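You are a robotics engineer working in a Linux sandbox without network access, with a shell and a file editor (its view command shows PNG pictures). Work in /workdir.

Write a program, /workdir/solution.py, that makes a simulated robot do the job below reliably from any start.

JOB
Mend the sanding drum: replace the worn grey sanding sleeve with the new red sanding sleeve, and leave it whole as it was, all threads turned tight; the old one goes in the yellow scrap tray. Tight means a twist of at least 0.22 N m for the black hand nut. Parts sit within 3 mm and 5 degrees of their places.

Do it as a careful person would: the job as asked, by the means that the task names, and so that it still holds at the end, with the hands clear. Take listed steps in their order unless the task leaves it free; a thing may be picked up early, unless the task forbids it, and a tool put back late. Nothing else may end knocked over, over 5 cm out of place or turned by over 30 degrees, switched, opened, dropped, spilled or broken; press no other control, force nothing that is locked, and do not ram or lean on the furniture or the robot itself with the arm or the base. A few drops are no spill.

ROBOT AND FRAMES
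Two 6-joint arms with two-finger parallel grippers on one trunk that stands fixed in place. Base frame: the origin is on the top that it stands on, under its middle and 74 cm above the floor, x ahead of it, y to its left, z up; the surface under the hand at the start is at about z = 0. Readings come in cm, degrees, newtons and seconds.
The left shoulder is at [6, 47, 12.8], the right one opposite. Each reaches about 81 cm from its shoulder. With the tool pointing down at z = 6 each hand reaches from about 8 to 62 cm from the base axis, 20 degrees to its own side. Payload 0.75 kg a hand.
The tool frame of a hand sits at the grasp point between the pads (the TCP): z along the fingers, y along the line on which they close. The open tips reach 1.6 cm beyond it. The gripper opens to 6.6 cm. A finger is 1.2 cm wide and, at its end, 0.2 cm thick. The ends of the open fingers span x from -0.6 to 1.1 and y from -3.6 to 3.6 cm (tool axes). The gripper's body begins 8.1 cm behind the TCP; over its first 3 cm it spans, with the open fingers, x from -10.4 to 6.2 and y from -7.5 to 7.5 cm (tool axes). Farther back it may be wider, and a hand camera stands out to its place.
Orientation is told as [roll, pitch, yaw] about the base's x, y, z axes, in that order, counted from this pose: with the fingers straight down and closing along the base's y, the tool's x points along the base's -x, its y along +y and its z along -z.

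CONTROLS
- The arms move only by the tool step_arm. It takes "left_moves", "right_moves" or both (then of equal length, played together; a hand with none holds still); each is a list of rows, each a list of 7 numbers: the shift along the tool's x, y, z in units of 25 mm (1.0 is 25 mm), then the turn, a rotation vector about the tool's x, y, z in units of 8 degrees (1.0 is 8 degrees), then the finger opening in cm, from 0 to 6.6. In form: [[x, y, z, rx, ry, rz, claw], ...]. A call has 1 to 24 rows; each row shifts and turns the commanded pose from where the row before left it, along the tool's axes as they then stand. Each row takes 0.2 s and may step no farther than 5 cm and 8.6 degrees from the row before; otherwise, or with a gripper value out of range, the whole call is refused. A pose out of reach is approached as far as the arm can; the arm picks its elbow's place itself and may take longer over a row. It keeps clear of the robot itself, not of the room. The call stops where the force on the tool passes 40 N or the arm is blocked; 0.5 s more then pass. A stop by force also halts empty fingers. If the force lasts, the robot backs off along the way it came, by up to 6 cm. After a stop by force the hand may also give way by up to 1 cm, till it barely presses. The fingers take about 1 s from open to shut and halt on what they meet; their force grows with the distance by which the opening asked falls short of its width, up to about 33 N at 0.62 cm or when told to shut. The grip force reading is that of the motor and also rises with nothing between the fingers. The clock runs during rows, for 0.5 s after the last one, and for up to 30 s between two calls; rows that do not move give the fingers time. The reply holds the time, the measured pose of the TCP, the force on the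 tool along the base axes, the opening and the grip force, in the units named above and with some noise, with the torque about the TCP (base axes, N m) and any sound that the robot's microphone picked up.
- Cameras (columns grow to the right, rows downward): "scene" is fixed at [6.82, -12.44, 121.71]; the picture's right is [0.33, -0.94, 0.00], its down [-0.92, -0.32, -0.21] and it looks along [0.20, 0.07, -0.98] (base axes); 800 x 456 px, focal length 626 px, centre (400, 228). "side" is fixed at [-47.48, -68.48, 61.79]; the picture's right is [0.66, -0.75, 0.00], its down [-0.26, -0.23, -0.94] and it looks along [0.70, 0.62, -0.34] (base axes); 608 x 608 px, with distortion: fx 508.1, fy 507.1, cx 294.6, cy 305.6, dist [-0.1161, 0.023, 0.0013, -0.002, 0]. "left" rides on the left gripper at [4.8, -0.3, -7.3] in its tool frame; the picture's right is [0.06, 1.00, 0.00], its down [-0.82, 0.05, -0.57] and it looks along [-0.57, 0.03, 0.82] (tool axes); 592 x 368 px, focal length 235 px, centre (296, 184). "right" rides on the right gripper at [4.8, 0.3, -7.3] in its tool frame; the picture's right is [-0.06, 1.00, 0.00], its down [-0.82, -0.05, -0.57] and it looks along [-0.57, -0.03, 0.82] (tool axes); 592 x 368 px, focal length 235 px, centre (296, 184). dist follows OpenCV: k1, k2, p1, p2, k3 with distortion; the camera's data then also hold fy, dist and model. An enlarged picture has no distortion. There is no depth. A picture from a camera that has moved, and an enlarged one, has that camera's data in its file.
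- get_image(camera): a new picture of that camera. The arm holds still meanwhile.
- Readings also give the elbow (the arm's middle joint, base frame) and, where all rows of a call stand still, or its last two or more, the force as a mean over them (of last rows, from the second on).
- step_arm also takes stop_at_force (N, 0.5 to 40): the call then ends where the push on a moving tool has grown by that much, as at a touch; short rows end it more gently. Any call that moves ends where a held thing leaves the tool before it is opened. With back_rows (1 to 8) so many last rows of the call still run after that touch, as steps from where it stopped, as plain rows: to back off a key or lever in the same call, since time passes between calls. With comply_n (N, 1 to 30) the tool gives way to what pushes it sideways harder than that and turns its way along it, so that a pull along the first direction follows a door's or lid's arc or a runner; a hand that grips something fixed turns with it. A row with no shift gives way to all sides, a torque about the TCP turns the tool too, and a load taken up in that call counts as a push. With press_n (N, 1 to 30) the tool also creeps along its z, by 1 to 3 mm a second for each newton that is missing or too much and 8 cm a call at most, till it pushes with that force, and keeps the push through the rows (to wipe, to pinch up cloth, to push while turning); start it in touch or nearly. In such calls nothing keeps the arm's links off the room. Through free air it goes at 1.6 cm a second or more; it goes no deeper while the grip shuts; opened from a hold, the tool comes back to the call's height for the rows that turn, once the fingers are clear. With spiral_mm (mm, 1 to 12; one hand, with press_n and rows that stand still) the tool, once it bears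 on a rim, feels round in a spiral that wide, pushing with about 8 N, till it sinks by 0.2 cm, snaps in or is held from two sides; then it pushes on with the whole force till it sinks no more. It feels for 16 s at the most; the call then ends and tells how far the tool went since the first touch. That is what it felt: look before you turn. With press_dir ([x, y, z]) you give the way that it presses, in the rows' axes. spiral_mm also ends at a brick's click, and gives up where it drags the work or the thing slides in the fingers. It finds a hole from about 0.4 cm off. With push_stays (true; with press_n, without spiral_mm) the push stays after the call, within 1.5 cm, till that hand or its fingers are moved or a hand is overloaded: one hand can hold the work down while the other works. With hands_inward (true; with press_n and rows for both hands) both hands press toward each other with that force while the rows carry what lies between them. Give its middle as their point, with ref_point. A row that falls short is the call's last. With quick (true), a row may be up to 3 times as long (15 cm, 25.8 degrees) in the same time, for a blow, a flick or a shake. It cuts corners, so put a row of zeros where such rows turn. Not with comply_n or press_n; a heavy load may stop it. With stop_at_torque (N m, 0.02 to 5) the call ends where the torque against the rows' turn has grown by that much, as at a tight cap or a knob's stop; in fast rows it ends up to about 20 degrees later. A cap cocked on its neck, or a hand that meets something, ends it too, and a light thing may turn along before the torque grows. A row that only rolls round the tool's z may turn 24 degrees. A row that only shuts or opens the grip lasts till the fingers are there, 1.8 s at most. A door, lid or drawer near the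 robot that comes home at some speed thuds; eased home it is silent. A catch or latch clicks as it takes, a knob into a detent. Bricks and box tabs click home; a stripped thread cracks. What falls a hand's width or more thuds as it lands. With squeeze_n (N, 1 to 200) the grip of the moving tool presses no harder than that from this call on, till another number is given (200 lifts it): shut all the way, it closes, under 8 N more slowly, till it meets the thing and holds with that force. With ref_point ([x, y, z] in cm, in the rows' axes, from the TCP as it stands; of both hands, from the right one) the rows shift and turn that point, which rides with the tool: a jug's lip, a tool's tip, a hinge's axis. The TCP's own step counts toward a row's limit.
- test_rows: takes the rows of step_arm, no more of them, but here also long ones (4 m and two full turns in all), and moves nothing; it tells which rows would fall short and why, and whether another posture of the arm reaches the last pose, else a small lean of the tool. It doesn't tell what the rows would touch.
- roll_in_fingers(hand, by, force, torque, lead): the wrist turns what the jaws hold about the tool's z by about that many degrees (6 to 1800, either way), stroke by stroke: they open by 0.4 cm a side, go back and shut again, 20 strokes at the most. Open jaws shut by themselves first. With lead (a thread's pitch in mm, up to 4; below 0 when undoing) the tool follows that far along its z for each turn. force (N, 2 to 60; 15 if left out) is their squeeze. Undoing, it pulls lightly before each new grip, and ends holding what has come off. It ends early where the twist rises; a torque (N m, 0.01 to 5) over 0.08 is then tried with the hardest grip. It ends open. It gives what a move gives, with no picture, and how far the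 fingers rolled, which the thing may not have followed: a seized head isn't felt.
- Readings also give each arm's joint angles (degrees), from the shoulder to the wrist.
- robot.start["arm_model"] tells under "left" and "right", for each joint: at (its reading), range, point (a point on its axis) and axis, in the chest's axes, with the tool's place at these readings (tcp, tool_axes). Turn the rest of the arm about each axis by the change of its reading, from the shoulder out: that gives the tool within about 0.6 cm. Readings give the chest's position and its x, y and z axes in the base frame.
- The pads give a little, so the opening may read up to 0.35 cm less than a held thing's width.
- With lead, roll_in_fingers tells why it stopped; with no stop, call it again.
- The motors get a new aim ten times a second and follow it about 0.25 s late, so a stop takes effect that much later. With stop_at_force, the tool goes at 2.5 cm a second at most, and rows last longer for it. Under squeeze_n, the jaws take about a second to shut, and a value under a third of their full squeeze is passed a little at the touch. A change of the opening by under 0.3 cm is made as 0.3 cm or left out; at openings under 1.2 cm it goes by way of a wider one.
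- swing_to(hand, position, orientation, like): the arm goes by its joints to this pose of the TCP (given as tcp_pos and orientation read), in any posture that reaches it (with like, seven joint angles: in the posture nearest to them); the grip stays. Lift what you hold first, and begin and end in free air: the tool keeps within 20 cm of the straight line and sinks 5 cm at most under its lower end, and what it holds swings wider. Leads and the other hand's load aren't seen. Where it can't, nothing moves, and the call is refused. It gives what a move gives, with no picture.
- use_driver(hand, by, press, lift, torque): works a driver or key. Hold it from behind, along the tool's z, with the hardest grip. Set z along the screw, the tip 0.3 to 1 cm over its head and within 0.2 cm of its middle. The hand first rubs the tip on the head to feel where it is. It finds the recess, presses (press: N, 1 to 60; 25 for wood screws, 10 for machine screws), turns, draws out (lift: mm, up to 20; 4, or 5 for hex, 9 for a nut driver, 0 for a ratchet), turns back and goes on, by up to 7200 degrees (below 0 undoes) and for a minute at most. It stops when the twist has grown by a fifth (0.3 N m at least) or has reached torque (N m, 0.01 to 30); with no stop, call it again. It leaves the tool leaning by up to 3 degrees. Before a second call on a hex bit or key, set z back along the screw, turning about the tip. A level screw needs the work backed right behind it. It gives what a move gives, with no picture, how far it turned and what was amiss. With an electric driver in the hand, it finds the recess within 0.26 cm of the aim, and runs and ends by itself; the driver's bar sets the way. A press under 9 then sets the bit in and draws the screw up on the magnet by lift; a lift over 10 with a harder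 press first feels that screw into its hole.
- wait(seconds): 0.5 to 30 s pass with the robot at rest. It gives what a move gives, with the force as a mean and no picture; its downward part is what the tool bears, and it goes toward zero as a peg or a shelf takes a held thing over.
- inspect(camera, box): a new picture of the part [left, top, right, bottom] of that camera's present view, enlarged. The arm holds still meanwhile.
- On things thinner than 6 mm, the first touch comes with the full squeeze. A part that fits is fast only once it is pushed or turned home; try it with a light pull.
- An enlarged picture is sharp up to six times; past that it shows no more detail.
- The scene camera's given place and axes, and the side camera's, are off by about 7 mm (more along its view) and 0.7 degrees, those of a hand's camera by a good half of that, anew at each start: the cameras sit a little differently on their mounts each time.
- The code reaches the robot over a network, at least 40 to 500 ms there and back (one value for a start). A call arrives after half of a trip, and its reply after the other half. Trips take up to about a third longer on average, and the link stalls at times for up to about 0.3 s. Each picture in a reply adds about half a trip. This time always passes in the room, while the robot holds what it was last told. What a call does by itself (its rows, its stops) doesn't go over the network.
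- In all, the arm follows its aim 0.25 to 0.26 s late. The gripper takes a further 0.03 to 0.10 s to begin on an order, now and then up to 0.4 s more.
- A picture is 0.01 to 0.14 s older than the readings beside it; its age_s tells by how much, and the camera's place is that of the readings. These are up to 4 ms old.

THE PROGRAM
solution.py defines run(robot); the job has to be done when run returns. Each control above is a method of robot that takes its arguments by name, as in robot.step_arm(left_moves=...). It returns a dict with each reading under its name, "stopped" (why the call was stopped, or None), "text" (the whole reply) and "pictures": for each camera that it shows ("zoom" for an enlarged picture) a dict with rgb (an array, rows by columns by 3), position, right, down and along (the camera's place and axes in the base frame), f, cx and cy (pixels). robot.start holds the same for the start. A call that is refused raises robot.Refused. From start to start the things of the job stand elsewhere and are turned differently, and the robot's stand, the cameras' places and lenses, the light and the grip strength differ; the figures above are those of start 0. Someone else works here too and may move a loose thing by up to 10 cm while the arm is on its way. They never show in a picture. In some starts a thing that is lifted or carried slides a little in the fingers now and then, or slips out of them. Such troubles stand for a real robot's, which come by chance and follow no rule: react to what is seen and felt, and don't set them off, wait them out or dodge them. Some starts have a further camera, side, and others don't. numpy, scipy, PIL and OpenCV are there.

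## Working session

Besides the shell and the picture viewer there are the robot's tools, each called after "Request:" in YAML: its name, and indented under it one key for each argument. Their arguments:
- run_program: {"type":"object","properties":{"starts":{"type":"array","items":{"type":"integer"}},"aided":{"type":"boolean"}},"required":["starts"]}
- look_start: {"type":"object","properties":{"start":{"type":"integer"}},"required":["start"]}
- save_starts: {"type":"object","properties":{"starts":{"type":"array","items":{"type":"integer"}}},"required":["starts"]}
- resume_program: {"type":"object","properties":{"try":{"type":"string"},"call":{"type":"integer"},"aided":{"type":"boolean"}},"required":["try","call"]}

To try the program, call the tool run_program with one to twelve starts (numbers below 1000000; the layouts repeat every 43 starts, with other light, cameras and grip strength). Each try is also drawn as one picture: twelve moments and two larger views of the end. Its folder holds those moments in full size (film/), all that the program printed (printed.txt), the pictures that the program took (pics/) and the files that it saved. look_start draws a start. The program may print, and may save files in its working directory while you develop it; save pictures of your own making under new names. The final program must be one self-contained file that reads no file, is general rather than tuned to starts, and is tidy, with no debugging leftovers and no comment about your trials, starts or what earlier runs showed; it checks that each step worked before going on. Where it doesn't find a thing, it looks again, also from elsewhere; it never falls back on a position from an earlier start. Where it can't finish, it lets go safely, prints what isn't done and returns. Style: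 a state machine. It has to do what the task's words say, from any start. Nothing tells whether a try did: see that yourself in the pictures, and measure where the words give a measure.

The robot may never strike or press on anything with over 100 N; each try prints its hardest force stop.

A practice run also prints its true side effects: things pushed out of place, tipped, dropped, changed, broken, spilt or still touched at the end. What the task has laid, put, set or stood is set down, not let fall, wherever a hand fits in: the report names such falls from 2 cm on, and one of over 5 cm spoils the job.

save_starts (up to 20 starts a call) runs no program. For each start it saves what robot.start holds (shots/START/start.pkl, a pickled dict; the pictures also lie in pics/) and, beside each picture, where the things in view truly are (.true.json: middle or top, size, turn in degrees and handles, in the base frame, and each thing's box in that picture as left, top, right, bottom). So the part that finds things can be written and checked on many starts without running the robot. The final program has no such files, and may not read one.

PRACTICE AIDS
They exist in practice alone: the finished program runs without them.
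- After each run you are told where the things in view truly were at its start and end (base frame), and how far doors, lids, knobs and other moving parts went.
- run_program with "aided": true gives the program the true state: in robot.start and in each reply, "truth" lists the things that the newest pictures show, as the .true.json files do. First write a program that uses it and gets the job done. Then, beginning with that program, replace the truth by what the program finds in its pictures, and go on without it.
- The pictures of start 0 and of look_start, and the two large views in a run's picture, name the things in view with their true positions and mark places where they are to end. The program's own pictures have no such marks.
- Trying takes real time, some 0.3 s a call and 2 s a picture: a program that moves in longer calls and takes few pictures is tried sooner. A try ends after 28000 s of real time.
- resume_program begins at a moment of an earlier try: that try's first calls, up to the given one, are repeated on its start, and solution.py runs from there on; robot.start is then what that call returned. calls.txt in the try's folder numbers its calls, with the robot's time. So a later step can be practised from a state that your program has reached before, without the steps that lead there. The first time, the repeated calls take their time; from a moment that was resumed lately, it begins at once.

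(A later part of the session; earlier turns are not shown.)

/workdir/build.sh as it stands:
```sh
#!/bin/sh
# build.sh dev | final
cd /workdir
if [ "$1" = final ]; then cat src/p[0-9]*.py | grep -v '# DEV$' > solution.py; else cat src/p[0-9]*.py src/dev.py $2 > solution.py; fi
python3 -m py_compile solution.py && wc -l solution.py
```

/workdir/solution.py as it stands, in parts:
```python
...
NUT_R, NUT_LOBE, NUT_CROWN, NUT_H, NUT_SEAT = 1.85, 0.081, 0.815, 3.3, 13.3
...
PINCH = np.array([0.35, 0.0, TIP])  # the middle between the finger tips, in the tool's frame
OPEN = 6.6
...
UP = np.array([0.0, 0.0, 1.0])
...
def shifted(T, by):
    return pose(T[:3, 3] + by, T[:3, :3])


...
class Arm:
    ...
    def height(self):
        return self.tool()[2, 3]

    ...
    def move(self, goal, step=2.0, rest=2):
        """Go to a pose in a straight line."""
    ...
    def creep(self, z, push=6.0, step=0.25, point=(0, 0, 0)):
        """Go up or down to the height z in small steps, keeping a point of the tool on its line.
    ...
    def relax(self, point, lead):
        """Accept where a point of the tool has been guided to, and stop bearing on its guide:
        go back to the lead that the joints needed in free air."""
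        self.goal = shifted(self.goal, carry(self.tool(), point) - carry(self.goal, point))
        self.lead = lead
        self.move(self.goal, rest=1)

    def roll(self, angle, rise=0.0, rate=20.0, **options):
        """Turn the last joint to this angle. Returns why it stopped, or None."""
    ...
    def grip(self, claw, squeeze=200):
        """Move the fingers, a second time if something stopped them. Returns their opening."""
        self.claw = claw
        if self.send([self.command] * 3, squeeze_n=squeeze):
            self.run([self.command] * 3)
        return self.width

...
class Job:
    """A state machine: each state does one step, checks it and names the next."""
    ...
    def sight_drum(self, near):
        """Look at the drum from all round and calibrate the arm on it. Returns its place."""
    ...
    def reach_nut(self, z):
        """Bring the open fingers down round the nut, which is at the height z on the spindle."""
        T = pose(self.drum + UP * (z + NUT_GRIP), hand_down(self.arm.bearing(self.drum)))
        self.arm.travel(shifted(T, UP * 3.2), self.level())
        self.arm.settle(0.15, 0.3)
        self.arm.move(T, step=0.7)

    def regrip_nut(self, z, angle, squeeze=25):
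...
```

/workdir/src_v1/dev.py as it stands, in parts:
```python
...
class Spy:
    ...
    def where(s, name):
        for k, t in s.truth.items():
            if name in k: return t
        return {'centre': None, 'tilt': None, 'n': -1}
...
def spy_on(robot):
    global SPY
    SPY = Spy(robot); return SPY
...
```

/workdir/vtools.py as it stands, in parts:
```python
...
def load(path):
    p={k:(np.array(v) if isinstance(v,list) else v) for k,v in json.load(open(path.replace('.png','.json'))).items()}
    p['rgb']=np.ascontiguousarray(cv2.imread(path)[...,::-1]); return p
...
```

Request:
run_program:
  starts: [314,324,325,326,327,328,329,330,331,332,333,334]

```text
start 314: the program ran to its end; ended at 949 s after 593 calls; force stops 0; side effects: none; picture: runs/058_start314/film.png
truly, at the start (base frame, cm): new red sanding sleeve middle [21.0, 6.3, 3.8], turned 161.0 degrees; aluminium drum flange middle [30.8, 14.7, 12.7], turned -90.0 degrees; black hand nut middle [30.8, 14.7, 15.0], turned -90.0 degrees; worn grey sanding sleeve middle [30.8, 14.7, 8.4], turned -90.0 degrees; yellow scrap tray top [19.1, 28.6, 0.4], turned -63.0 degrees; leaflet middle [49.7, 26.8, 13.3], turned -85.0 degrees; yellow scrap tray middle [19.1, 28.6, 1.8], turned -63.0 degrees; leaflet middle [54.2, -44.8, 13.3], turned -90.0 degrees; cork backing block middle [21.8, -21.8, 1.5], turned -90.0 degrees; turned cherry bowl middle [34.8, -16.3, 2.8], turned -90.0 degrees
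truly, at the end (base frame, cm): new red sanding sleeve middle [30.8, 14.8, 8.3], turned 170.0 degrees; aluminium drum flange middle [30.7, 14.7, 12.7], turned 83.0 degrees; black hand nut middle [30.8, 14.7, 14.9], turned 19.0 degrees; worn grey sanding sleeve middle [20.0, 27.6, 4.2], turned -93.0 degrees; yellow scrap tray top [19.1, 28.6, 0.4], turned -63.0 degrees; yellow scrap tray middle [19.1, 28.6, 1.8], turned -63.0 degrees; leaflet middle [54.2, -44.8, 13.3], turned -90.0 degrees; leaflet middle [49.7, 26.8, 13.3], turned -85.0 degrees; cork backing block middle [21.8, -21.8, 1.5], turned -90.0 degrees; turned cherry bowl middle [34.8, -16.3, 2.8], turned -90.0 degrees
The nut stands fast against 0.76 N m.
The drum has its new sleeve, the nut is tight and the old sleeve is in the tray.

start 324: the program ran to its end; ended at 1154 s after 616 calls; force stops 0; side effects: none; picture: runs/058_start324/film.png
truly, at the start (base frame, cm): new red sanding sleeve middle [34.9, -1.0, 3.8], turned 124.0 degrees; aluminium drum flange middle [30.8, 14.7, 12.7], turned -90.0 degrees; black hand nut middle [30.8, 14.7, 15.0], turned -90.0 degrees; worn grey sanding sleeve middle [30.8, 14.7, 8.4], turned -90.0 degrees; yellow scrap tray top [30.4, 35.6, 0.4], turned -59.0 degrees; leaflet middle [54.2, -44.8, 13.3], turned -90.0 degrees; yellow scrap tray middle [30.4, 35.6, 1.8], turned -59.0 degrees; cork backing block middle [21.8, -21.8, 1.5], turned -90.0 degrees; turned cherry bowl middle [34.8, -16.3, 2.8], turned -90.0 degrees
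truly, at the end (base frame, cm): new red sanding sleeve middle [30.9, 14.7, 8.3], turned 127.0 degrees; aluminium drum flange middle [30.8, 14.6, 12.7], turned -94.0 degrees; black hand nut middle [30.8, 14.7, 14.9], turned 21.0 degrees; worn grey sanding sleeve middle [30.5, 35.7, 4.2], turned -63.0 degrees; yellow scrap tray top [30.4, 35.6, 0.4], turned -59.0 degrees; yellow scrap tray middle [30.4, 35.6, 1.8], turned -59.0 degrees; leaflet middle [54.2, -44.8, 13.3], turned -90.0 degrees; cork backing block middle [21.8, -21.8, 1.5], turned -90.0 degrees; leaflet middle [54.7, 12.9, 13.3], turned -89.0 degrees; turned cherry bowl middle [34.8, -16.3, 2.8], turned -90.0 degrees
The nut stands fast against 0.72 N m.
The drum has its new sleeve, the nut is tight and the old sleeve is in the tray.

start 325: the program ran to its end; ended at 959 s after 609 calls; force stops 0; side effects: none; picture: runs/058_start325/film.png
truly, at the start (base frame, cm): new red sanding sleeve middle [43.7, 3.1, 3.8], turned -166.0 degrees; aluminium drum flange middle [35.8, 19.7, 12.7], turned -90.0 degrees; black hand nut middle [35.8, 19.7, 15.0], turned -90.0 degrees; worn grey sanding sleeve middle [35.8, 19.7, 8.4], turned -90.0 degrees; yellow scrap tray top [30.8, 39.3, 0.4], turned -80.0 degrees; yellow scrap tray middle [30.8, 39.3, 1.8], turned -80.0 degrees; leaflet middle [55.8, 34.8, 13.3], turned -93.0 degrees; leaflet middle [59.2, -39.8, 13.3], turned -90.0 degrees; cork backing block middle [26.8, -16.8, 1.5], turned -90.0 degrees
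truly, at the end (base frame, cm): new red sanding sleeve middle [35.8, 19.8, 8.3], turned -165.0 degrees; aluminium drum flange middle [35.8, 19.7, 12.7], turned -98.0 degrees; black hand nut middle [35.8, 19.7, 14.9], turned -56.0 degrees; worn grey sanding sleeve middle [30.8, 39.1, 4.2], turned -64.0 degrees; yellow scrap tray top [30.8, 39.3, 0.4], turned -80.0 degrees; yellow scrap tray middle [30.8, 39.3, 1.8], turned -80.0 degrees; leaflet middle [55.8, 34.8, 13.3], turned -93.0 degrees; leaflet middle [59.2, -39.8, 13.3], turned -90.0 degrees; cork backing block middle [26.8, -16.8, 1.5], turned -90.0 degrees
The nut stands fast against 0.49 N m.
The drum has its new sleeve, the nut is tight and the old sleeve is in the tray.

start 326: the program ran to its end; ended at 1070 s after 632 calls; force stops 0; side effects: none; picture: runs/058_start326/film.png
truly, at the start (base frame, cm): new red sanding sleeve middle [36.8, 7.8, 3.8], turned 155.0 degrees; aluminium drum flange middle [30.8, 14.7, 12.7], turned -90.0 degrees; black hand nut middle [30.8, 14.7, 15.0], turned -90.0 degrees; worn grey sanding sleeve middle [30.8, 14.7, 8.4], turned -90.0 degrees; yellow scrap tray top [17.2, 30.0, 0.4], turned -74.0 degrees; leaflet middle [54.2, -44.8, 13.3], turned -90.0 degrees; yellow scrap tray middle [17.2, 30.0, 1.8], turned -74.0 degrees; cork backing block middle [21.8, -21.8, 1.5], turned -90.0 degrees; turned cherry bowl middle [34.8, -16.3, 2.8], turned -90.0 degrees; leaflet middle [52.9, 14.7, 13.3], turned -86.0 degrees
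truly, at the end (base frame, cm): new red sanding sleeve middle [30.8, 14.7, 8.3], turned -67.0 degrees; aluminium drum flange middle [30.7, 14.7, 12.7], turned -99.0 degrees; black hand nut middle [30.8, 14.7, 14.9], turned -1.0 degrees; worn grey sanding sleeve middle [18.5, 28.1, 4.2], turned -99.0 degrees; yellow scrap tray top [17.2, 30.0, 0.4], turned -74.0 degrees; yellow scrap tray middle [17.2, 30.0, 1.8], turned -74.0 degrees; leaflet middle [54.2, -44.8, 13.3], turned -90.0 degrees; leaflet middle [52.9, 14.7, 13.3], turned -86.0 degrees; cork backing block middle [21.8, -21.8, 1.5], turned -90.0 degrees; turned cherry bowl middle [34.8, -16.3, 2.8], turned -90.0 degrees
fit_nut: the nut isn't as it was
The nut stands fast against 0.45 N m.
The drum has its new sleeve, the nut is tight and the old sleeve is in the tray.

start 327: the program ran to its end; ended at 926 s after 593 calls; force stops 0; side effects: none; picture: runs/058_start327/film.png
truly, at the start (base frame, cm): new red sanding sleeve middle [31.3, 1.6, 3.8], turned 49.0 degrees; aluminium drum flange middle [30.8, 14.7, 12.7], turned -90.0 degrees; black hand nut middle [30.8, 14.7, 15.0], turned -90.0 degrees; worn grey sanding sleeve middle [30.8, 14.7, 8.4], turned -90.0 degrees; yellow scrap tray top [30.1, 30.1, 0.4], turned -72.0 degrees; yellow scrap tray middle [30.1, 30.1, 1.8], turned -72.0 degrees; leaflet middle [54.2, -44.8, 13.3], turned -90.0 degrees; leaflet middle [50.4, 14.9, 13.3], turned -89.0 degrees; cork backing block middle [21.8, -21.8, 1.5], turned -90.0 degrees; turned cherry bowl middle [34.8, -16.3, 2.8], turned -90.0 degrees
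truly, at the end (base frame, cm): new red sanding sleeve middle [30.9, 14.7, 8.3], turned 52.0 degrees; aluminium drum flange middle [30.7, 14.7, 12.7], turned -97.0 degrees; black hand nut middle [30.8, 14.7, 14.9], turned 19.0 degrees; worn grey sanding sleeve middle [30.2, 30.3, 4.2], turned -73.0 degrees; yellow scrap tray top [30.1, 30.1, 0.4], turned -72.0 degrees; yellow scrap tray middle [30.1, 30.1, 1.8], turned -72.0 degrees; leaflet middle [54.2, -44.8, 13.3], turned -90.0 degrees; leaflet middle [50.4, 14.9, 13.3], turned -89.0 degrees; cork backing block middle [21.8, -21.8, 1.5], turned -90.0 degrees; turned cherry bowl middle [34.8, -16.3, 2.8], turned -90.0 degrees
The nut stands fast against 0.82 N m.
The drum has its new sleeve, the nut is tight and the old sleeve is in the tray.

start 328: the program ran to its end; ended at 1136 s after 677 calls; force stops 0; side effects: none; picture: runs/058_start328/film.png
truly, at the start (base frame, cm): new red sanding sleeve middle [19.0, 9.6, 3.8], turned -85.0 degrees; aluminium drum flange middle [40.8, 14.7, 12.7], turned -90.0 degrees; black hand nut middle [40.8, 14.7, 15.0], turned -90.0 degrees; worn grey sanding sleeve middle [40.8, 14.7, 8.4], turned -90.0 degrees; yellow scrap tray top [34.4, 31.2, 0.4], turned -117.0 degrees; yellow scrap tray middle [34.4, 31.2, 1.8], turned -117.0 degrees; leaflet middle [56.6, 21.7, 13.3], turned -90.0 degrees; cork backing block middle [31.8, -21.8, 1.5], turned -90.0 degrees; leaflet middle [64.2, -44.8, 13.3], turned -90.0 degrees
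truly, at the end (base frame, cm): new red sanding sleeve middle [40.8, 14.7, 8.3], turned -64.0 degrees; aluminium drum flange middle [40.9, 14.7, 12.7], turned -101.0 degrees; black hand nut middle [40.8, 14.7, 14.9], turned 20.0 degrees; worn grey sanding sleeve middle [34.3, 31.2, 4.2], turned -76.0 degrees; yellow scrap tray middle [34.4, 31.2, 1.8], turned -117.0 degrees; leaflet middle [56.6, 21.7, 13.3], turned -90.0 degrees; cork backing block middle [31.8, -21.8, 1.5], turned -90.0 degrees; leaflet middle [64.2, -44.8, 13.3], turned -90.0 degrees
The nut stands fast against 0.44 N m.
The drum has its new sleeve, the nut is tight and the old sleeve is in the tray.

start 329: the program ran to its end; ended at 1120 s after 624 calls; force stops 0; side effects: none; picture: runs/058_start329/film.png
truly, at the start (base frame, cm): new red sanding sleeve middle [13.3, 6.1, 3.8], turned -105.0 degrees; aluminium drum flange middle [30.8, 14.7, 12.7], turned -90.0 degrees; black hand nut middle [30.8, 14.7, 15.0], turned -90.0 degrees; worn grey sanding sleeve middle [30.8, 14.7, 8.4], turned -90.0 degrees; yellow scrap tray top [28.5, 34.4, 0.4], turned -105.0 degrees; yellow scrap tray middle [28.5, 34.4, 1.8], turned -105.0 degrees; leaflet middle [54.2, -44.8, 13.3], turned -90.0 degrees; leaflet middle [49.5, 23.6, 13.3], turned -90.0 degrees; cork backing block middle [21.8, -21.8, 1.5], turned -90.0 degrees; turned cherry bowl middle [34.8, -16.3, 2.8], turned -90.0 degrees
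truly, at the end (base frame, cm): new red sanding sleeve middle [30.8, 14.8, 8.3], turned -51.0 degrees; aluminium drum flange middle [30.8, 14.8, 12.7], turned -100.0 degrees; black hand nut middle [30.8, 14.7, 14.9], turned 16.0 degrees; worn grey sanding sleeve middle [28.7, 34.7, 4.2], turned -67.0 degrees; yellow scrap tray top [28.5, 34.4, 0.4], turned -105.0 degrees; yellow scrap tray middle [28.5, 34.4, 1.8], turned -105.0 degrees; leaflet middle [49.5, 23.6, 13.3], turned -90.0 degrees; leaflet middle [54.2, -44.8, 13.3], turned -90.0 degrees; cork backing block middle [21.8, -21.8, 1.5], turned -90.0 degrees; turned cherry bowl middle [34.8, -16.3, 2.8], turned -90.0 degrees
The nut stands fast against 0.43 N m.
The drum has its new sleeve, the nut is tight and the old sleeve is in the tray.

start 330: the program ran to its end; ended at 1038 s after 639 calls; force stops 0; side effects: none; picture: runs/058_start330/film.png
truly, at the start (base frame, cm): new red sanding sleeve middle [33.5, 1.0, 3.8], turned -7.0 degrees; aluminium drum flange middle [35.8, 14.7, 12.7], turned -90.0 degrees; black hand nut middle [35.8, 14.7, 15.0], turned -90.0 degrees; worn grey sanding sleeve middle [35.8, 14.7, 8.4], turned -90.0 degrees; yellow scrap tray top [19.7, 18.6, 0.4], turned -74.0 degrees; leaflet middle [53.6, 30.1, 13.3], turned -82.0 degrees; yellow scrap tray middle [19.7, 18.6, 1.8], turned -74.0 degrees; leaflet middle [59.2, -44.8, 13.3], turned -90.0 degrees; cork backing block middle [26.8, -21.8, 1.5], turned -90.0 degrees; turned cherry bowl middle [39.8, -16.3, 2.8], turned -90.0 degrees
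truly, at the end (base frame, cm): new red sanding sleeve middle [35.8, 14.8, 8.3], turned -4.0 degrees; aluminium drum flange middle [35.9, 14.7, 12.7], turned 84.0 degrees; black hand nut middle [35.8, 14.7, 14.9], turned 2.0 degrees; worn grey sanding sleeve middle [19.8, 18.8, 4.2], turned -108.0 degrees; yellow scrap tray top [19.7, 18.6, 0.4], turned -74.0 degrees; yellow scrap tray middle [19.7, 18.6, 1.8], turned -74.0 degrees; leaflet middle [59.2, -44.8, 13.3], turned -90.0 degrees; cork backing block middle [26.8, -21.8, 1.5], turned -90.0 degrees; leaflet middle [53.6, 30.1, 13.3], turned -82.0 degrees; turned cherry bowl middle [39.8, -16.3, 2.8], turned -90.0 degrees
The nut stands fast against 0.43 N m.
The drum has its new sleeve, the nut is tight and the old sleeve is in the tray.

start 331: the program ran to its end; ended at 979 s after 627 calls; force stops 0; side effects: none; picture: runs/058_start331/film.png
truly, at the start (base frame, cm): new red sanding sleeve middle [33.6, -2.8, 3.8], turned 111.0 degrees; aluminium drum flange middle [35.8, 14.7, 12.7], turned -90.0 degrees; black hand nut middle [35.8, 14.7, 15.0], turned -90.0 degrees; worn grey sanding sleeve middle [35.8, 14.7, 8.4], turned -90.0 degrees; yellow scrap tray top [30.4, 31.4, 0.4], turned -110.0 degrees; yellow scrap tray middle [30.4, 31.4, 1.8], turned -110.0 degrees; leaflet middle [59.2, -44.8, 13.3], turned -90.0 degrees; leaflet middle [58.3, 26.1, 13.3], turned -91.0 degrees; cork backing block middle [26.8, -21.8, 1.5], turned -90.0 degrees; turned cherry bowl middle [39.8, -16.3, 2.8], turned -90.0 degrees
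truly, at the end (base frame, cm): new red sanding sleeve middle [35.8, 14.6, 8.3], turned 115.0 degrees; aluminium drum flange middle [35.7, 14.7, 12.7], turned -94.0 degrees; black hand nut middle [35.8, 14.7, 14.9], turned 6.0 degrees; worn grey sanding sleeve middle [30.2, 31.4, 4.2], turned -76.0 degrees; yellow scrap tray top [30.4, 31.4, 0.4], turned -110.0 degrees; yellow scrap tray middle [30.4, 31.4, 1.8], turned -110.0 degrees; leaflet middle [59.2, -44.8, 13.3], turned -90.0 degrees; leaflet middle [58.3, 26.1, 13.3], turned -91.0 degrees; cork backing block middle [26.8, -21.8, 1.5], turned -90.0 degrees; turned cherry bowl middle [39.8, -16.3, 2.8], turned -90.0 degrees
fit_new_sleeve: the new sleeve isn't as it was
The nut stands fast against 0.78 N m.
The drum has its new sleeve, the nut is tight and the old sleeve is in the tray.

start 332: the program ran to its end; ended at 1020 s after 594 calls; force stops 0; side effects: none; picture: runs/058_start332/film.png
truly, at the start (base frame, cm): new red sanding sleeve middle [33.3, 5.6, 3.8], turned -58.0 degrees; aluminium drum flange middle [25.8, 19.7, 12.7], turned -90.0 degrees; black hand nut middle [25.8, 19.7, 15.0], turned -90.0 degrees; worn grey sanding sleeve middle [25.8, 19.7, 8.4], turned -90.0 degrees; yellow scrap tray top [24.5, 33.5, 0.4], turned -80.0 degrees; leaflet middle [49.1, 27.2, 13.3], turned -88.0 degrees; leaflet middle [49.2, -39.8, 13.3], turned -90.0 degrees; yellow scrap tray middle [24.5, 33.5, 1.8], turned -80.0 degrees
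truly, at the end (base frame, cm): new red sanding sleeve middle [25.9, 19.8, 8.3], turned -61.0 degrees; aluminium drum flange middle [25.8, 19.8, 12.7], turned -99.0 degrees; black hand nut middle [25.8, 19.7, 14.9], turned 17.0 degrees; worn grey sanding sleeve middle [25.6, 33.1, 4.2], turned -73.0 degrees; yellow scrap tray top [24.6, 33.5, 0.4], turned -80.0 degrees; yellow scrap tray middle [24.6, 33.5, 1.8], turned -80.0 degrees; leaflet middle [49.2, -39.8, 13.3], turned -90.0 degrees; leaflet middle [49.1, 27.2, 13.3], turned -88.0 degrees
The nut stands fast against 0.48 N m.
The drum has its new sleeve, the nut is tight and the old sleeve is in the tray.

start 333: the program ran to its end; ended at 1180 s after 600 calls; force stops 0; side effects: none; picture: runs/058_start333/film.png
truly, at the start (base frame, cm): new red sanding sleeve middle [24.4, 2.7, 3.8], turned 149.0 degrees; aluminium drum flange middle [30.8, 14.7, 12.7], turned -90.0 degrees; black hand nut middle [30.8, 14.7, 15.0], turned -90.0 degrees; worn grey sanding sleeve middle [30.8, 14.7, 8.4], turned -90.0 degrees; yellow scrap tray top [21.5, 32.6, 0.4], turned -100.0 degrees; leaflet middle [54.2, -44.8, 13.3], turned -90.0 degrees; leaflet middle [51.1, 24.9, 13.3], turned -97.0 degrees; yellow scrap tray middle [21.5, 32.6, 1.8], turned -100.0 degrees; cork backing block middle [21.8, -21.8, 1.5], turned -90.0 degrees; turned cherry bowl middle [34.8, -16.3, 2.8], turned -90.0 degrees
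truly, at the end (base frame, cm): new red sanding sleeve middle [30.9, 14.8, 8.3], turned 160.0 degrees; aluminium drum flange middle [30.9, 14.7, 12.7], turned -99.0 degrees; black hand nut middle [30.8, 14.7, 14.9], turned 19.0 degrees; worn grey sanding sleeve middle [23.3, 31.4, 4.2], turned -81.0 degrees; yellow scrap tray top [21.6, 32.6, 0.4], turned -100.0 degrees; yellow scrap tray middle [21.6, 32.6, 1.8], turned -100.0 degrees; leaflet middle [54.2, -44.8, 13.3], turned -90.0 degrees; leaflet middle [51.1, 24.9, 13.3], turned -97.0 degrees; cork backing block middle [21.8, -21.8, 1.5], turned -90.0 degrees; turned cherry bowl middle [34.8, -16.3, 2.8], turned -90.0 degrees
The nut stands fast against 0.43 N m.
The drum has its new sleeve, the nut is tight and the old sleeve is in the tray.

start 334: the program ran to its end; ended at 950 s after 608 calls; force stops 0; side effects: none; picture: runs/058_start334/film.png
truly, at the start (base frame, cm): new red sanding sleeve middle [46.0, 4.1, 3.8], turned 19.0 degrees; aluminium drum flange middle [40.8, 19.7, 12.7], turned -90.0 degrees; black hand nut middle [40.8, 19.7, 15.0], turned -90.0 degrees; worn grey sanding sleeve middle [40.8, 19.7, 8.4], turned -90.0 degrees; yellow scrap tray top [35.1, 36.3, 0.4], turned -119.0 degrees; yellow scrap tray middle [35.1, 36.3, 1.8], turned -119.0 degrees; leaflet middle [64.2, -39.8, 13.3], turned -90.0 degrees; cork backing block middle [31.8, -16.8, 1.5], turned -90.0 degrees
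truly, at the end (base frame, cm): new red sanding sleeve middle [40.8, 19.8, 8.3], turned 22.0 degrees; aluminium drum flange middle [40.8, 19.8, 12.7], turned -101.0 degrees; black hand nut middle [40.8, 19.7, 14.9], turned 20.0 degrees; worn grey sanding sleeve middle [35.1, 36.6, 4.2], turned -71.0 degrees; yellow scrap tray top [35.1, 36.3, 0.4], turned -119.0 degrees; yellow scrap tray middle [35.1, 36.3, 1.8], turned -119.0 degrees; leaflet middle [64.2, -39.8, 13.3], turned -90.0 degrees; cork backing block middle [31.8, -16.8, 1.5], turned -90.0 degrees; leaflet middle [65.1, 20.9, 13.3], turned -90.0 degrees
The nut stands fast against 0.43 N m.
The drum has its new sleeve, the nut is tight and the old sleeve is in the tray.
```

```bash
cd /workdir && cmp solution.py final_v4.py && echo "solution.py == final_v4.py"; ls runs/058_start325 runs/058_start325/film; tail -45 runs/058_start325/calls.txt | cut -c1-170; ls runs/058_start325/pics | tail -8
```

```text
solution.py == final_v4.py
runs/058_start325:
calls.txt
film
film.png
pics
printed.txt
solution.py

runs/058_start325/film:
00_0s.png
01_35s.png
02_76s.png
03_112s.png
04_160s.png
05_226s.png
06_314s.png
07_433s.png
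08_598s.png
09_708s.png
10_831s.png
11_959s.png
565 903.4 s step_arm
566 904.5 s step_arm
567 905.7 s step_arm
568 906.7 s step_arm
569 908.1 s step_arm
570 909.9 s step_arm
571 910.9 s step_arm
572 912.4 s step_arm
573 913.6 s step_arm
574 914.8 s step_arm
575 916.0 s step_arm
576 917.1 s step_arm
577 918.3 s step_arm
578 919.3 s step_arm
579 920.7 s step_arm
580 922.1 s step_arm
581 923.6 s step_arm
582 924.8 s step_arm
583 926.1 s step_arm
584 927.3 s step_arm
585 928.5 s step_arm
586 929.6 s step_arm
587 930.6 s step_arm
588 932.0 s step_arm
589 933.4 s step_arm
590 934.5 s step_arm
591 935.9 s step_arm
592 937.0 s step_arm
593 938.2 s step_arm
594 939.4 s step_arm
595 940.6 s step_arm
596 941.8 s step_arm
597 943.0 s step_arm
598 944.1 s step_arm
599 945.1 s step_arm
600 946.7 s step_arm
601 949.1 s step_arm
602 950.3 s step_arm
603 952.4 s step_arm
604 952.4 s inspect
605 955.1 s step_arm
606 955.2 s get_image
607 957.6 s step_arm
608 957.7 s get_image
609 959.1 s step_arm
458_zoom.json
458_zoom.png
660_zoom.json
660_zoom.png
662_left.json
662_left.png
664_left.json
664_left.png
```

View /workdir/runs/058_start325/film.png

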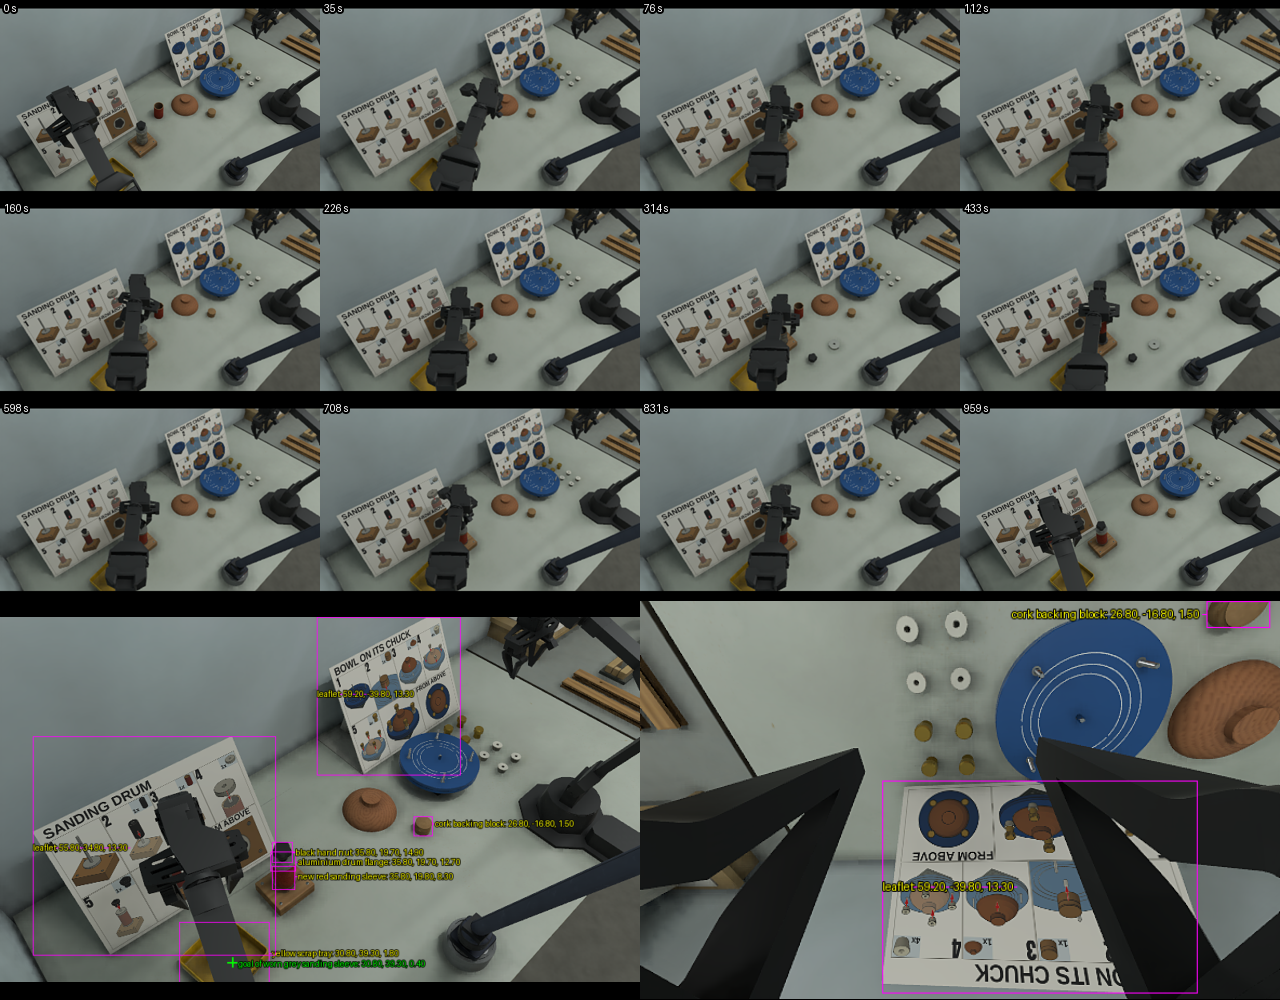

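```bash
cd /workdir && python3 - <<'E'
import cv2,glob,numpy as np
tiles=[]
for s in [325,326,331,314]:
    fs=sorted(glob.glob(f'runs/058_start{s}/pics/*.png'),key=lambda f:int(f.split('/')[-1].split('_')[0]))
    z=[f for f in fs if 'zoom' in f][-1]; l=[f for f in fs if 'left' in f][-1]
    a,b=[cv2.resize(cv2.imread(f),(444,276)) for f in (z,l)]
    cv2.putText(a,str(s),(5,20),0,0.7,(0,255,255),2)
    tiles.append(np.hstack([a,b]))
cv2.imwrite('/tmp/end058.png',np.vstack(tiles))
E
```

```text
(no output)
```

View /tmp/end058.png

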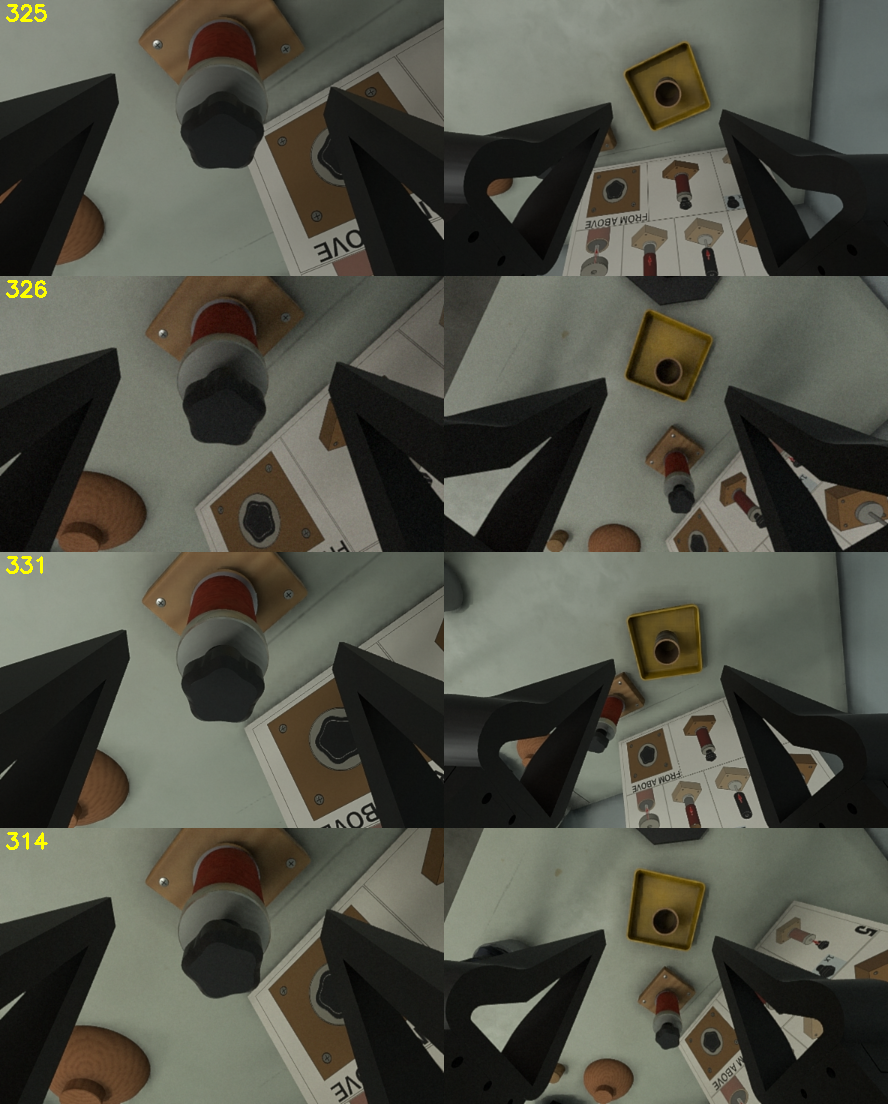

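```bash
cd /workdir && cat src/dev_tight.py; grep -h -o "black hand nut middle [^;]*" runs/05[568]_start*/printed.txt | head -3; cat runs/058_start325/printed.txt | head; ls shots | head -50 | tr '\n' ' '
```

```text
# after the job: does the nut go on any farther under a hard press, and what does it take to undo it
_inspect = Job.inspect_work
def inspect_work(self):
    _inspect(self)
    arm = self.arm
    def yaw():
        arm.robot.inspect(camera='left', box=[200, 60, 400, 260]); return SPY.where('nut')['yaw'] % 360
    self.reach_nut(NUT_SEAT); self.regrip_nut(NUT_SEAT, 70, squeeze=200)
    y0, out = yaw(), []
    for angle in (71, 72, 73):
        arm.roll(angle); out.append(arm.reply['left_moment'][2])
    y1 = yaw()
    for start in (60, 30):
        self.regrip_nut(NUT_SEAT, start, squeeze=200); free = arm.lead
        arm.creep(arm.height() - 1.0, push=16); arm.roll(start - 25, rate=3); arm.relax(PINCH, free)
    trace('undo', y0, ' '.join(f'{-100 * v:.0f}' for v in out), y1, 'pressed on to', yaw())
    arm.grip(OPEN); arm.move(shifted(arm.goal, UP * 5), step=1.0)
Job.inspect_work = inspect_work
The nut stands fast against 0.49 N m.
The drum has its new sleeve, the nut is tight and the old sleeve is in the tray.
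0 1 10 11 110 12 13 14 15 16 17 18 19 2 20 21 22 23 24 25 26 27 28 29 3 30 31 32 33 34 35 36 37 38 39 4 5 6 7 8 9 
```

Request:
save_starts:
  starts: [325]

```text
shots/325: start.pkl, pics/000_scene.true.json, pics/000_right.true.json, pics/000_left.true.json, pics/000_side.true.json
```

```bash
cd /workdir && python3 - <<'E'
import pickle, numpy as np
s=pickle.load(open('shots/325/start.pkl','rb'))
m={k:np.asarray(v).tolist() for k,v in s['arm_model']['left'].items()}
open('src/dev_after.py','w').write(f'''

# resumed at the end of a try: what twist does it take to undo the nut, and does it go on any farther
MODEL = {m!r}
def run(robot):
    spy = spy_on(robot)
    start = dict(spy.wait(seconds=1))
    start.setdefault('chest position', {list(map(float, s['chest position']))!r}); start.setdefault('chest axes', {np.asarray(s['chest axes']).tolist()!r})
    start['arm_model'] = dict(left=MODEL)
    start['pictures'] = {{c: spy.get_image(camera=c)['pictures'][c] for c in ('left', 'scene')}}
    spy.start = start
    job = Job(spy); arm = job.arm
    job.drum = job.sight_drum(np.array([35.8, 19.7, 0.0])); job.tray = job.drum
    def yaw():
        spy.inspect(camera='left', box=[200, 60, 400, 260]); return spy.where('nut')['yaw']
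    job.reach_nut(NUT_SEAT); job.regrip_nut(NUT_SEAT, 60, squeeze=200)
    print('yaw', yaw(), 'Mz at rest', arm.reply['left_moment'][2])
    for angle in range(61, 73):
        arm.roll(angle); print('undo', angle, round(-arm.reply['left_moment'][2], 2), yaw())
    for start in (60, 30, 45):
        job.regrip_nut(NUT_SEAT, start, squeeze=200); free = arm.lead
        arm.creep(arm.height() - 1.0, push=16); arm.roll(start - 25, rate=3); mz = arm.reply['left_moment'][2]; arm.relax(PINCH, free)
        print('pressed on', mz, yaw())
    arm.grip(OPEN); arm.move(shifted(arm.goal, UP * 5), step=1.0)
''')
E
./build.sh dev src/dev_after.py && tail -27 solution.py | cut -c1-160
```

```text
1676 solution.py
    if at is None: keep('wide', v)
    return v
Arm.look = look


# resumed at the end of a try: what twist does it take to undo the nut, and does it go on any farther
MODEL = {'at': [7.44, -9.67, 0.0, 83.55, -0.09, 106.66, 7.31], 'range': [[-175.0, 175.0], [-104.0, 70.0], [0.0, 0.0], [2.0, 178.0], [-175.0, 175.0], [-105.0, 12
def run(robot):
    spy = spy_on(robot)
    start = dict(spy.wait(seconds=1))
    start.setdefault('chest position', [0.01, 0.02, 12.81]); start.setdefault('chest axes', [[1.0, 0.0, 0.0], [0.0, 1.0, 0.0], [0.0, 0.0, 1.0]])
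    start['arm_model'] = dict(left=MODEL)
    start['pictures'] = {c: spy.get_image(camera=c)['pictures'][c] for c in ('left', 'scene')}
    spy.start = start
    job = Job(spy); arm = job.arm
    job.drum = job.sight_drum(np.array([35.8, 19.7, 0.0])); job.tray = job.drum
    def yaw():
        spy.inspect(camera='left', box=[200, 60, 400, 260]); return spy.where('nut')['yaw']
    job.reach_nut(NUT_SEAT); job.regrip_nut(NUT_SEAT, 60, squeeze=200)
    print('yaw', yaw(), 'Mz at rest', arm.reply['left_moment'][2])
    for angle in range(61, 73):
        arm.roll(angle); print('undo', angle, round(-arm.reply['left_moment'][2], 2), yaw())
    for start in (60, 30, 45):
        job.regrip_nut(NUT_SEAT, start, squeeze=200); free = arm.lead
        arm.creep(arm.height() - 1.0, push=16); arm.roll(start - 25, rate=3); mz = arm.reply['left_moment'][2]; arm.relax(PINCH, free)
        print('pressed on', mz, yaw())
    arm.grip(OPEN); arm.move(shifted(arm.goal, UP * 5), step=1.0)
```

Request:
resume_program:
  try: "058_start325"
  call: 609
  aided: true

```text
start 325: the program ran to its end; ended at 1107 s after 114 calls; force stops 0; side effects: none; picture: runs/060_start325/film.png
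truly, at the start (base frame, cm): new red sanding sleeve middle [43.7, 3.1, 3.8], turned -166.0 degrees; aluminium drum flange middle [35.8, 19.7, 12.7], turned -90.0 degrees; black hand nut middle [35.8, 19.7, 15.0], turned -90.0 degrees; worn grey sanding sleeve middle [35.8, 19.7, 8.4], turned -90.0 degrees; yellow scrap tray top [30.8, 39.3, 0.4], turned -80.0 degrees; yellow scrap tray middle [30.8, 39.3, 1.8], turned -80.0 degrees; leaflet middle [55.8, 34.8, 13.3], turned -93.0 degrees; leaflet middle [59.2, -39.8, 13.3], turned -90.0 degrees; cork backing block middle [26.8, -16.8, 1.5], turned -90.0 degrees
truly, at the end (base frame, cm): new red sanding sleeve middle [35.8, 19.8, 8.3], turned -162.0 degrees; aluminium drum flange middle [35.8, 19.7, 12.7], turned -94.0 degrees; black hand nut middle [35.8, 19.7, 14.9], turned -56.0 degrees; worn grey sanding sleeve middle [30.8, 39.1, 4.2], turned -64.0 degrees; leaflet middle [55.8, 34.8, 13.3], turned -93.0 degrees; yellow scrap tray middle [30.8, 39.3, 1.8], turned -80.0 degrees; turned cherry bowl middle [39.8, -11.3, 2.8], turned -90.0 degrees; leaflet middle [59.2, -39.8, 13.3], turned -90.0 degrees; cork backing block middle [26.8, -16.8, 1.5], turned -90.0 degrees
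yaw -56.0 Mz at rest -0.02
undo 61 0.22 -56.0
undo 62 0.34 -56.0
undo 63 0.41 -55.0
undo 64 0.47 -55.0
undo 65 0.5 -54.0
undo 66 0.56 -53.0
undo 67 0.46 -52.0
undo 68 0.5 -52.0
undo 69 0.52 -51.0
undo 70 0.49 -50.0
undo 71 0.58 -50.0
undo 72 0.48 -49.0
pressed on 0.68 -56.0
pressed on 0.72 -56.0
pressed on 0.75 -56.0
```

```bash
cd /workdir && ./build.sh final && cmp solution.py final_v4.py && echo restored
```

```text
1581 solution.py
restored
```

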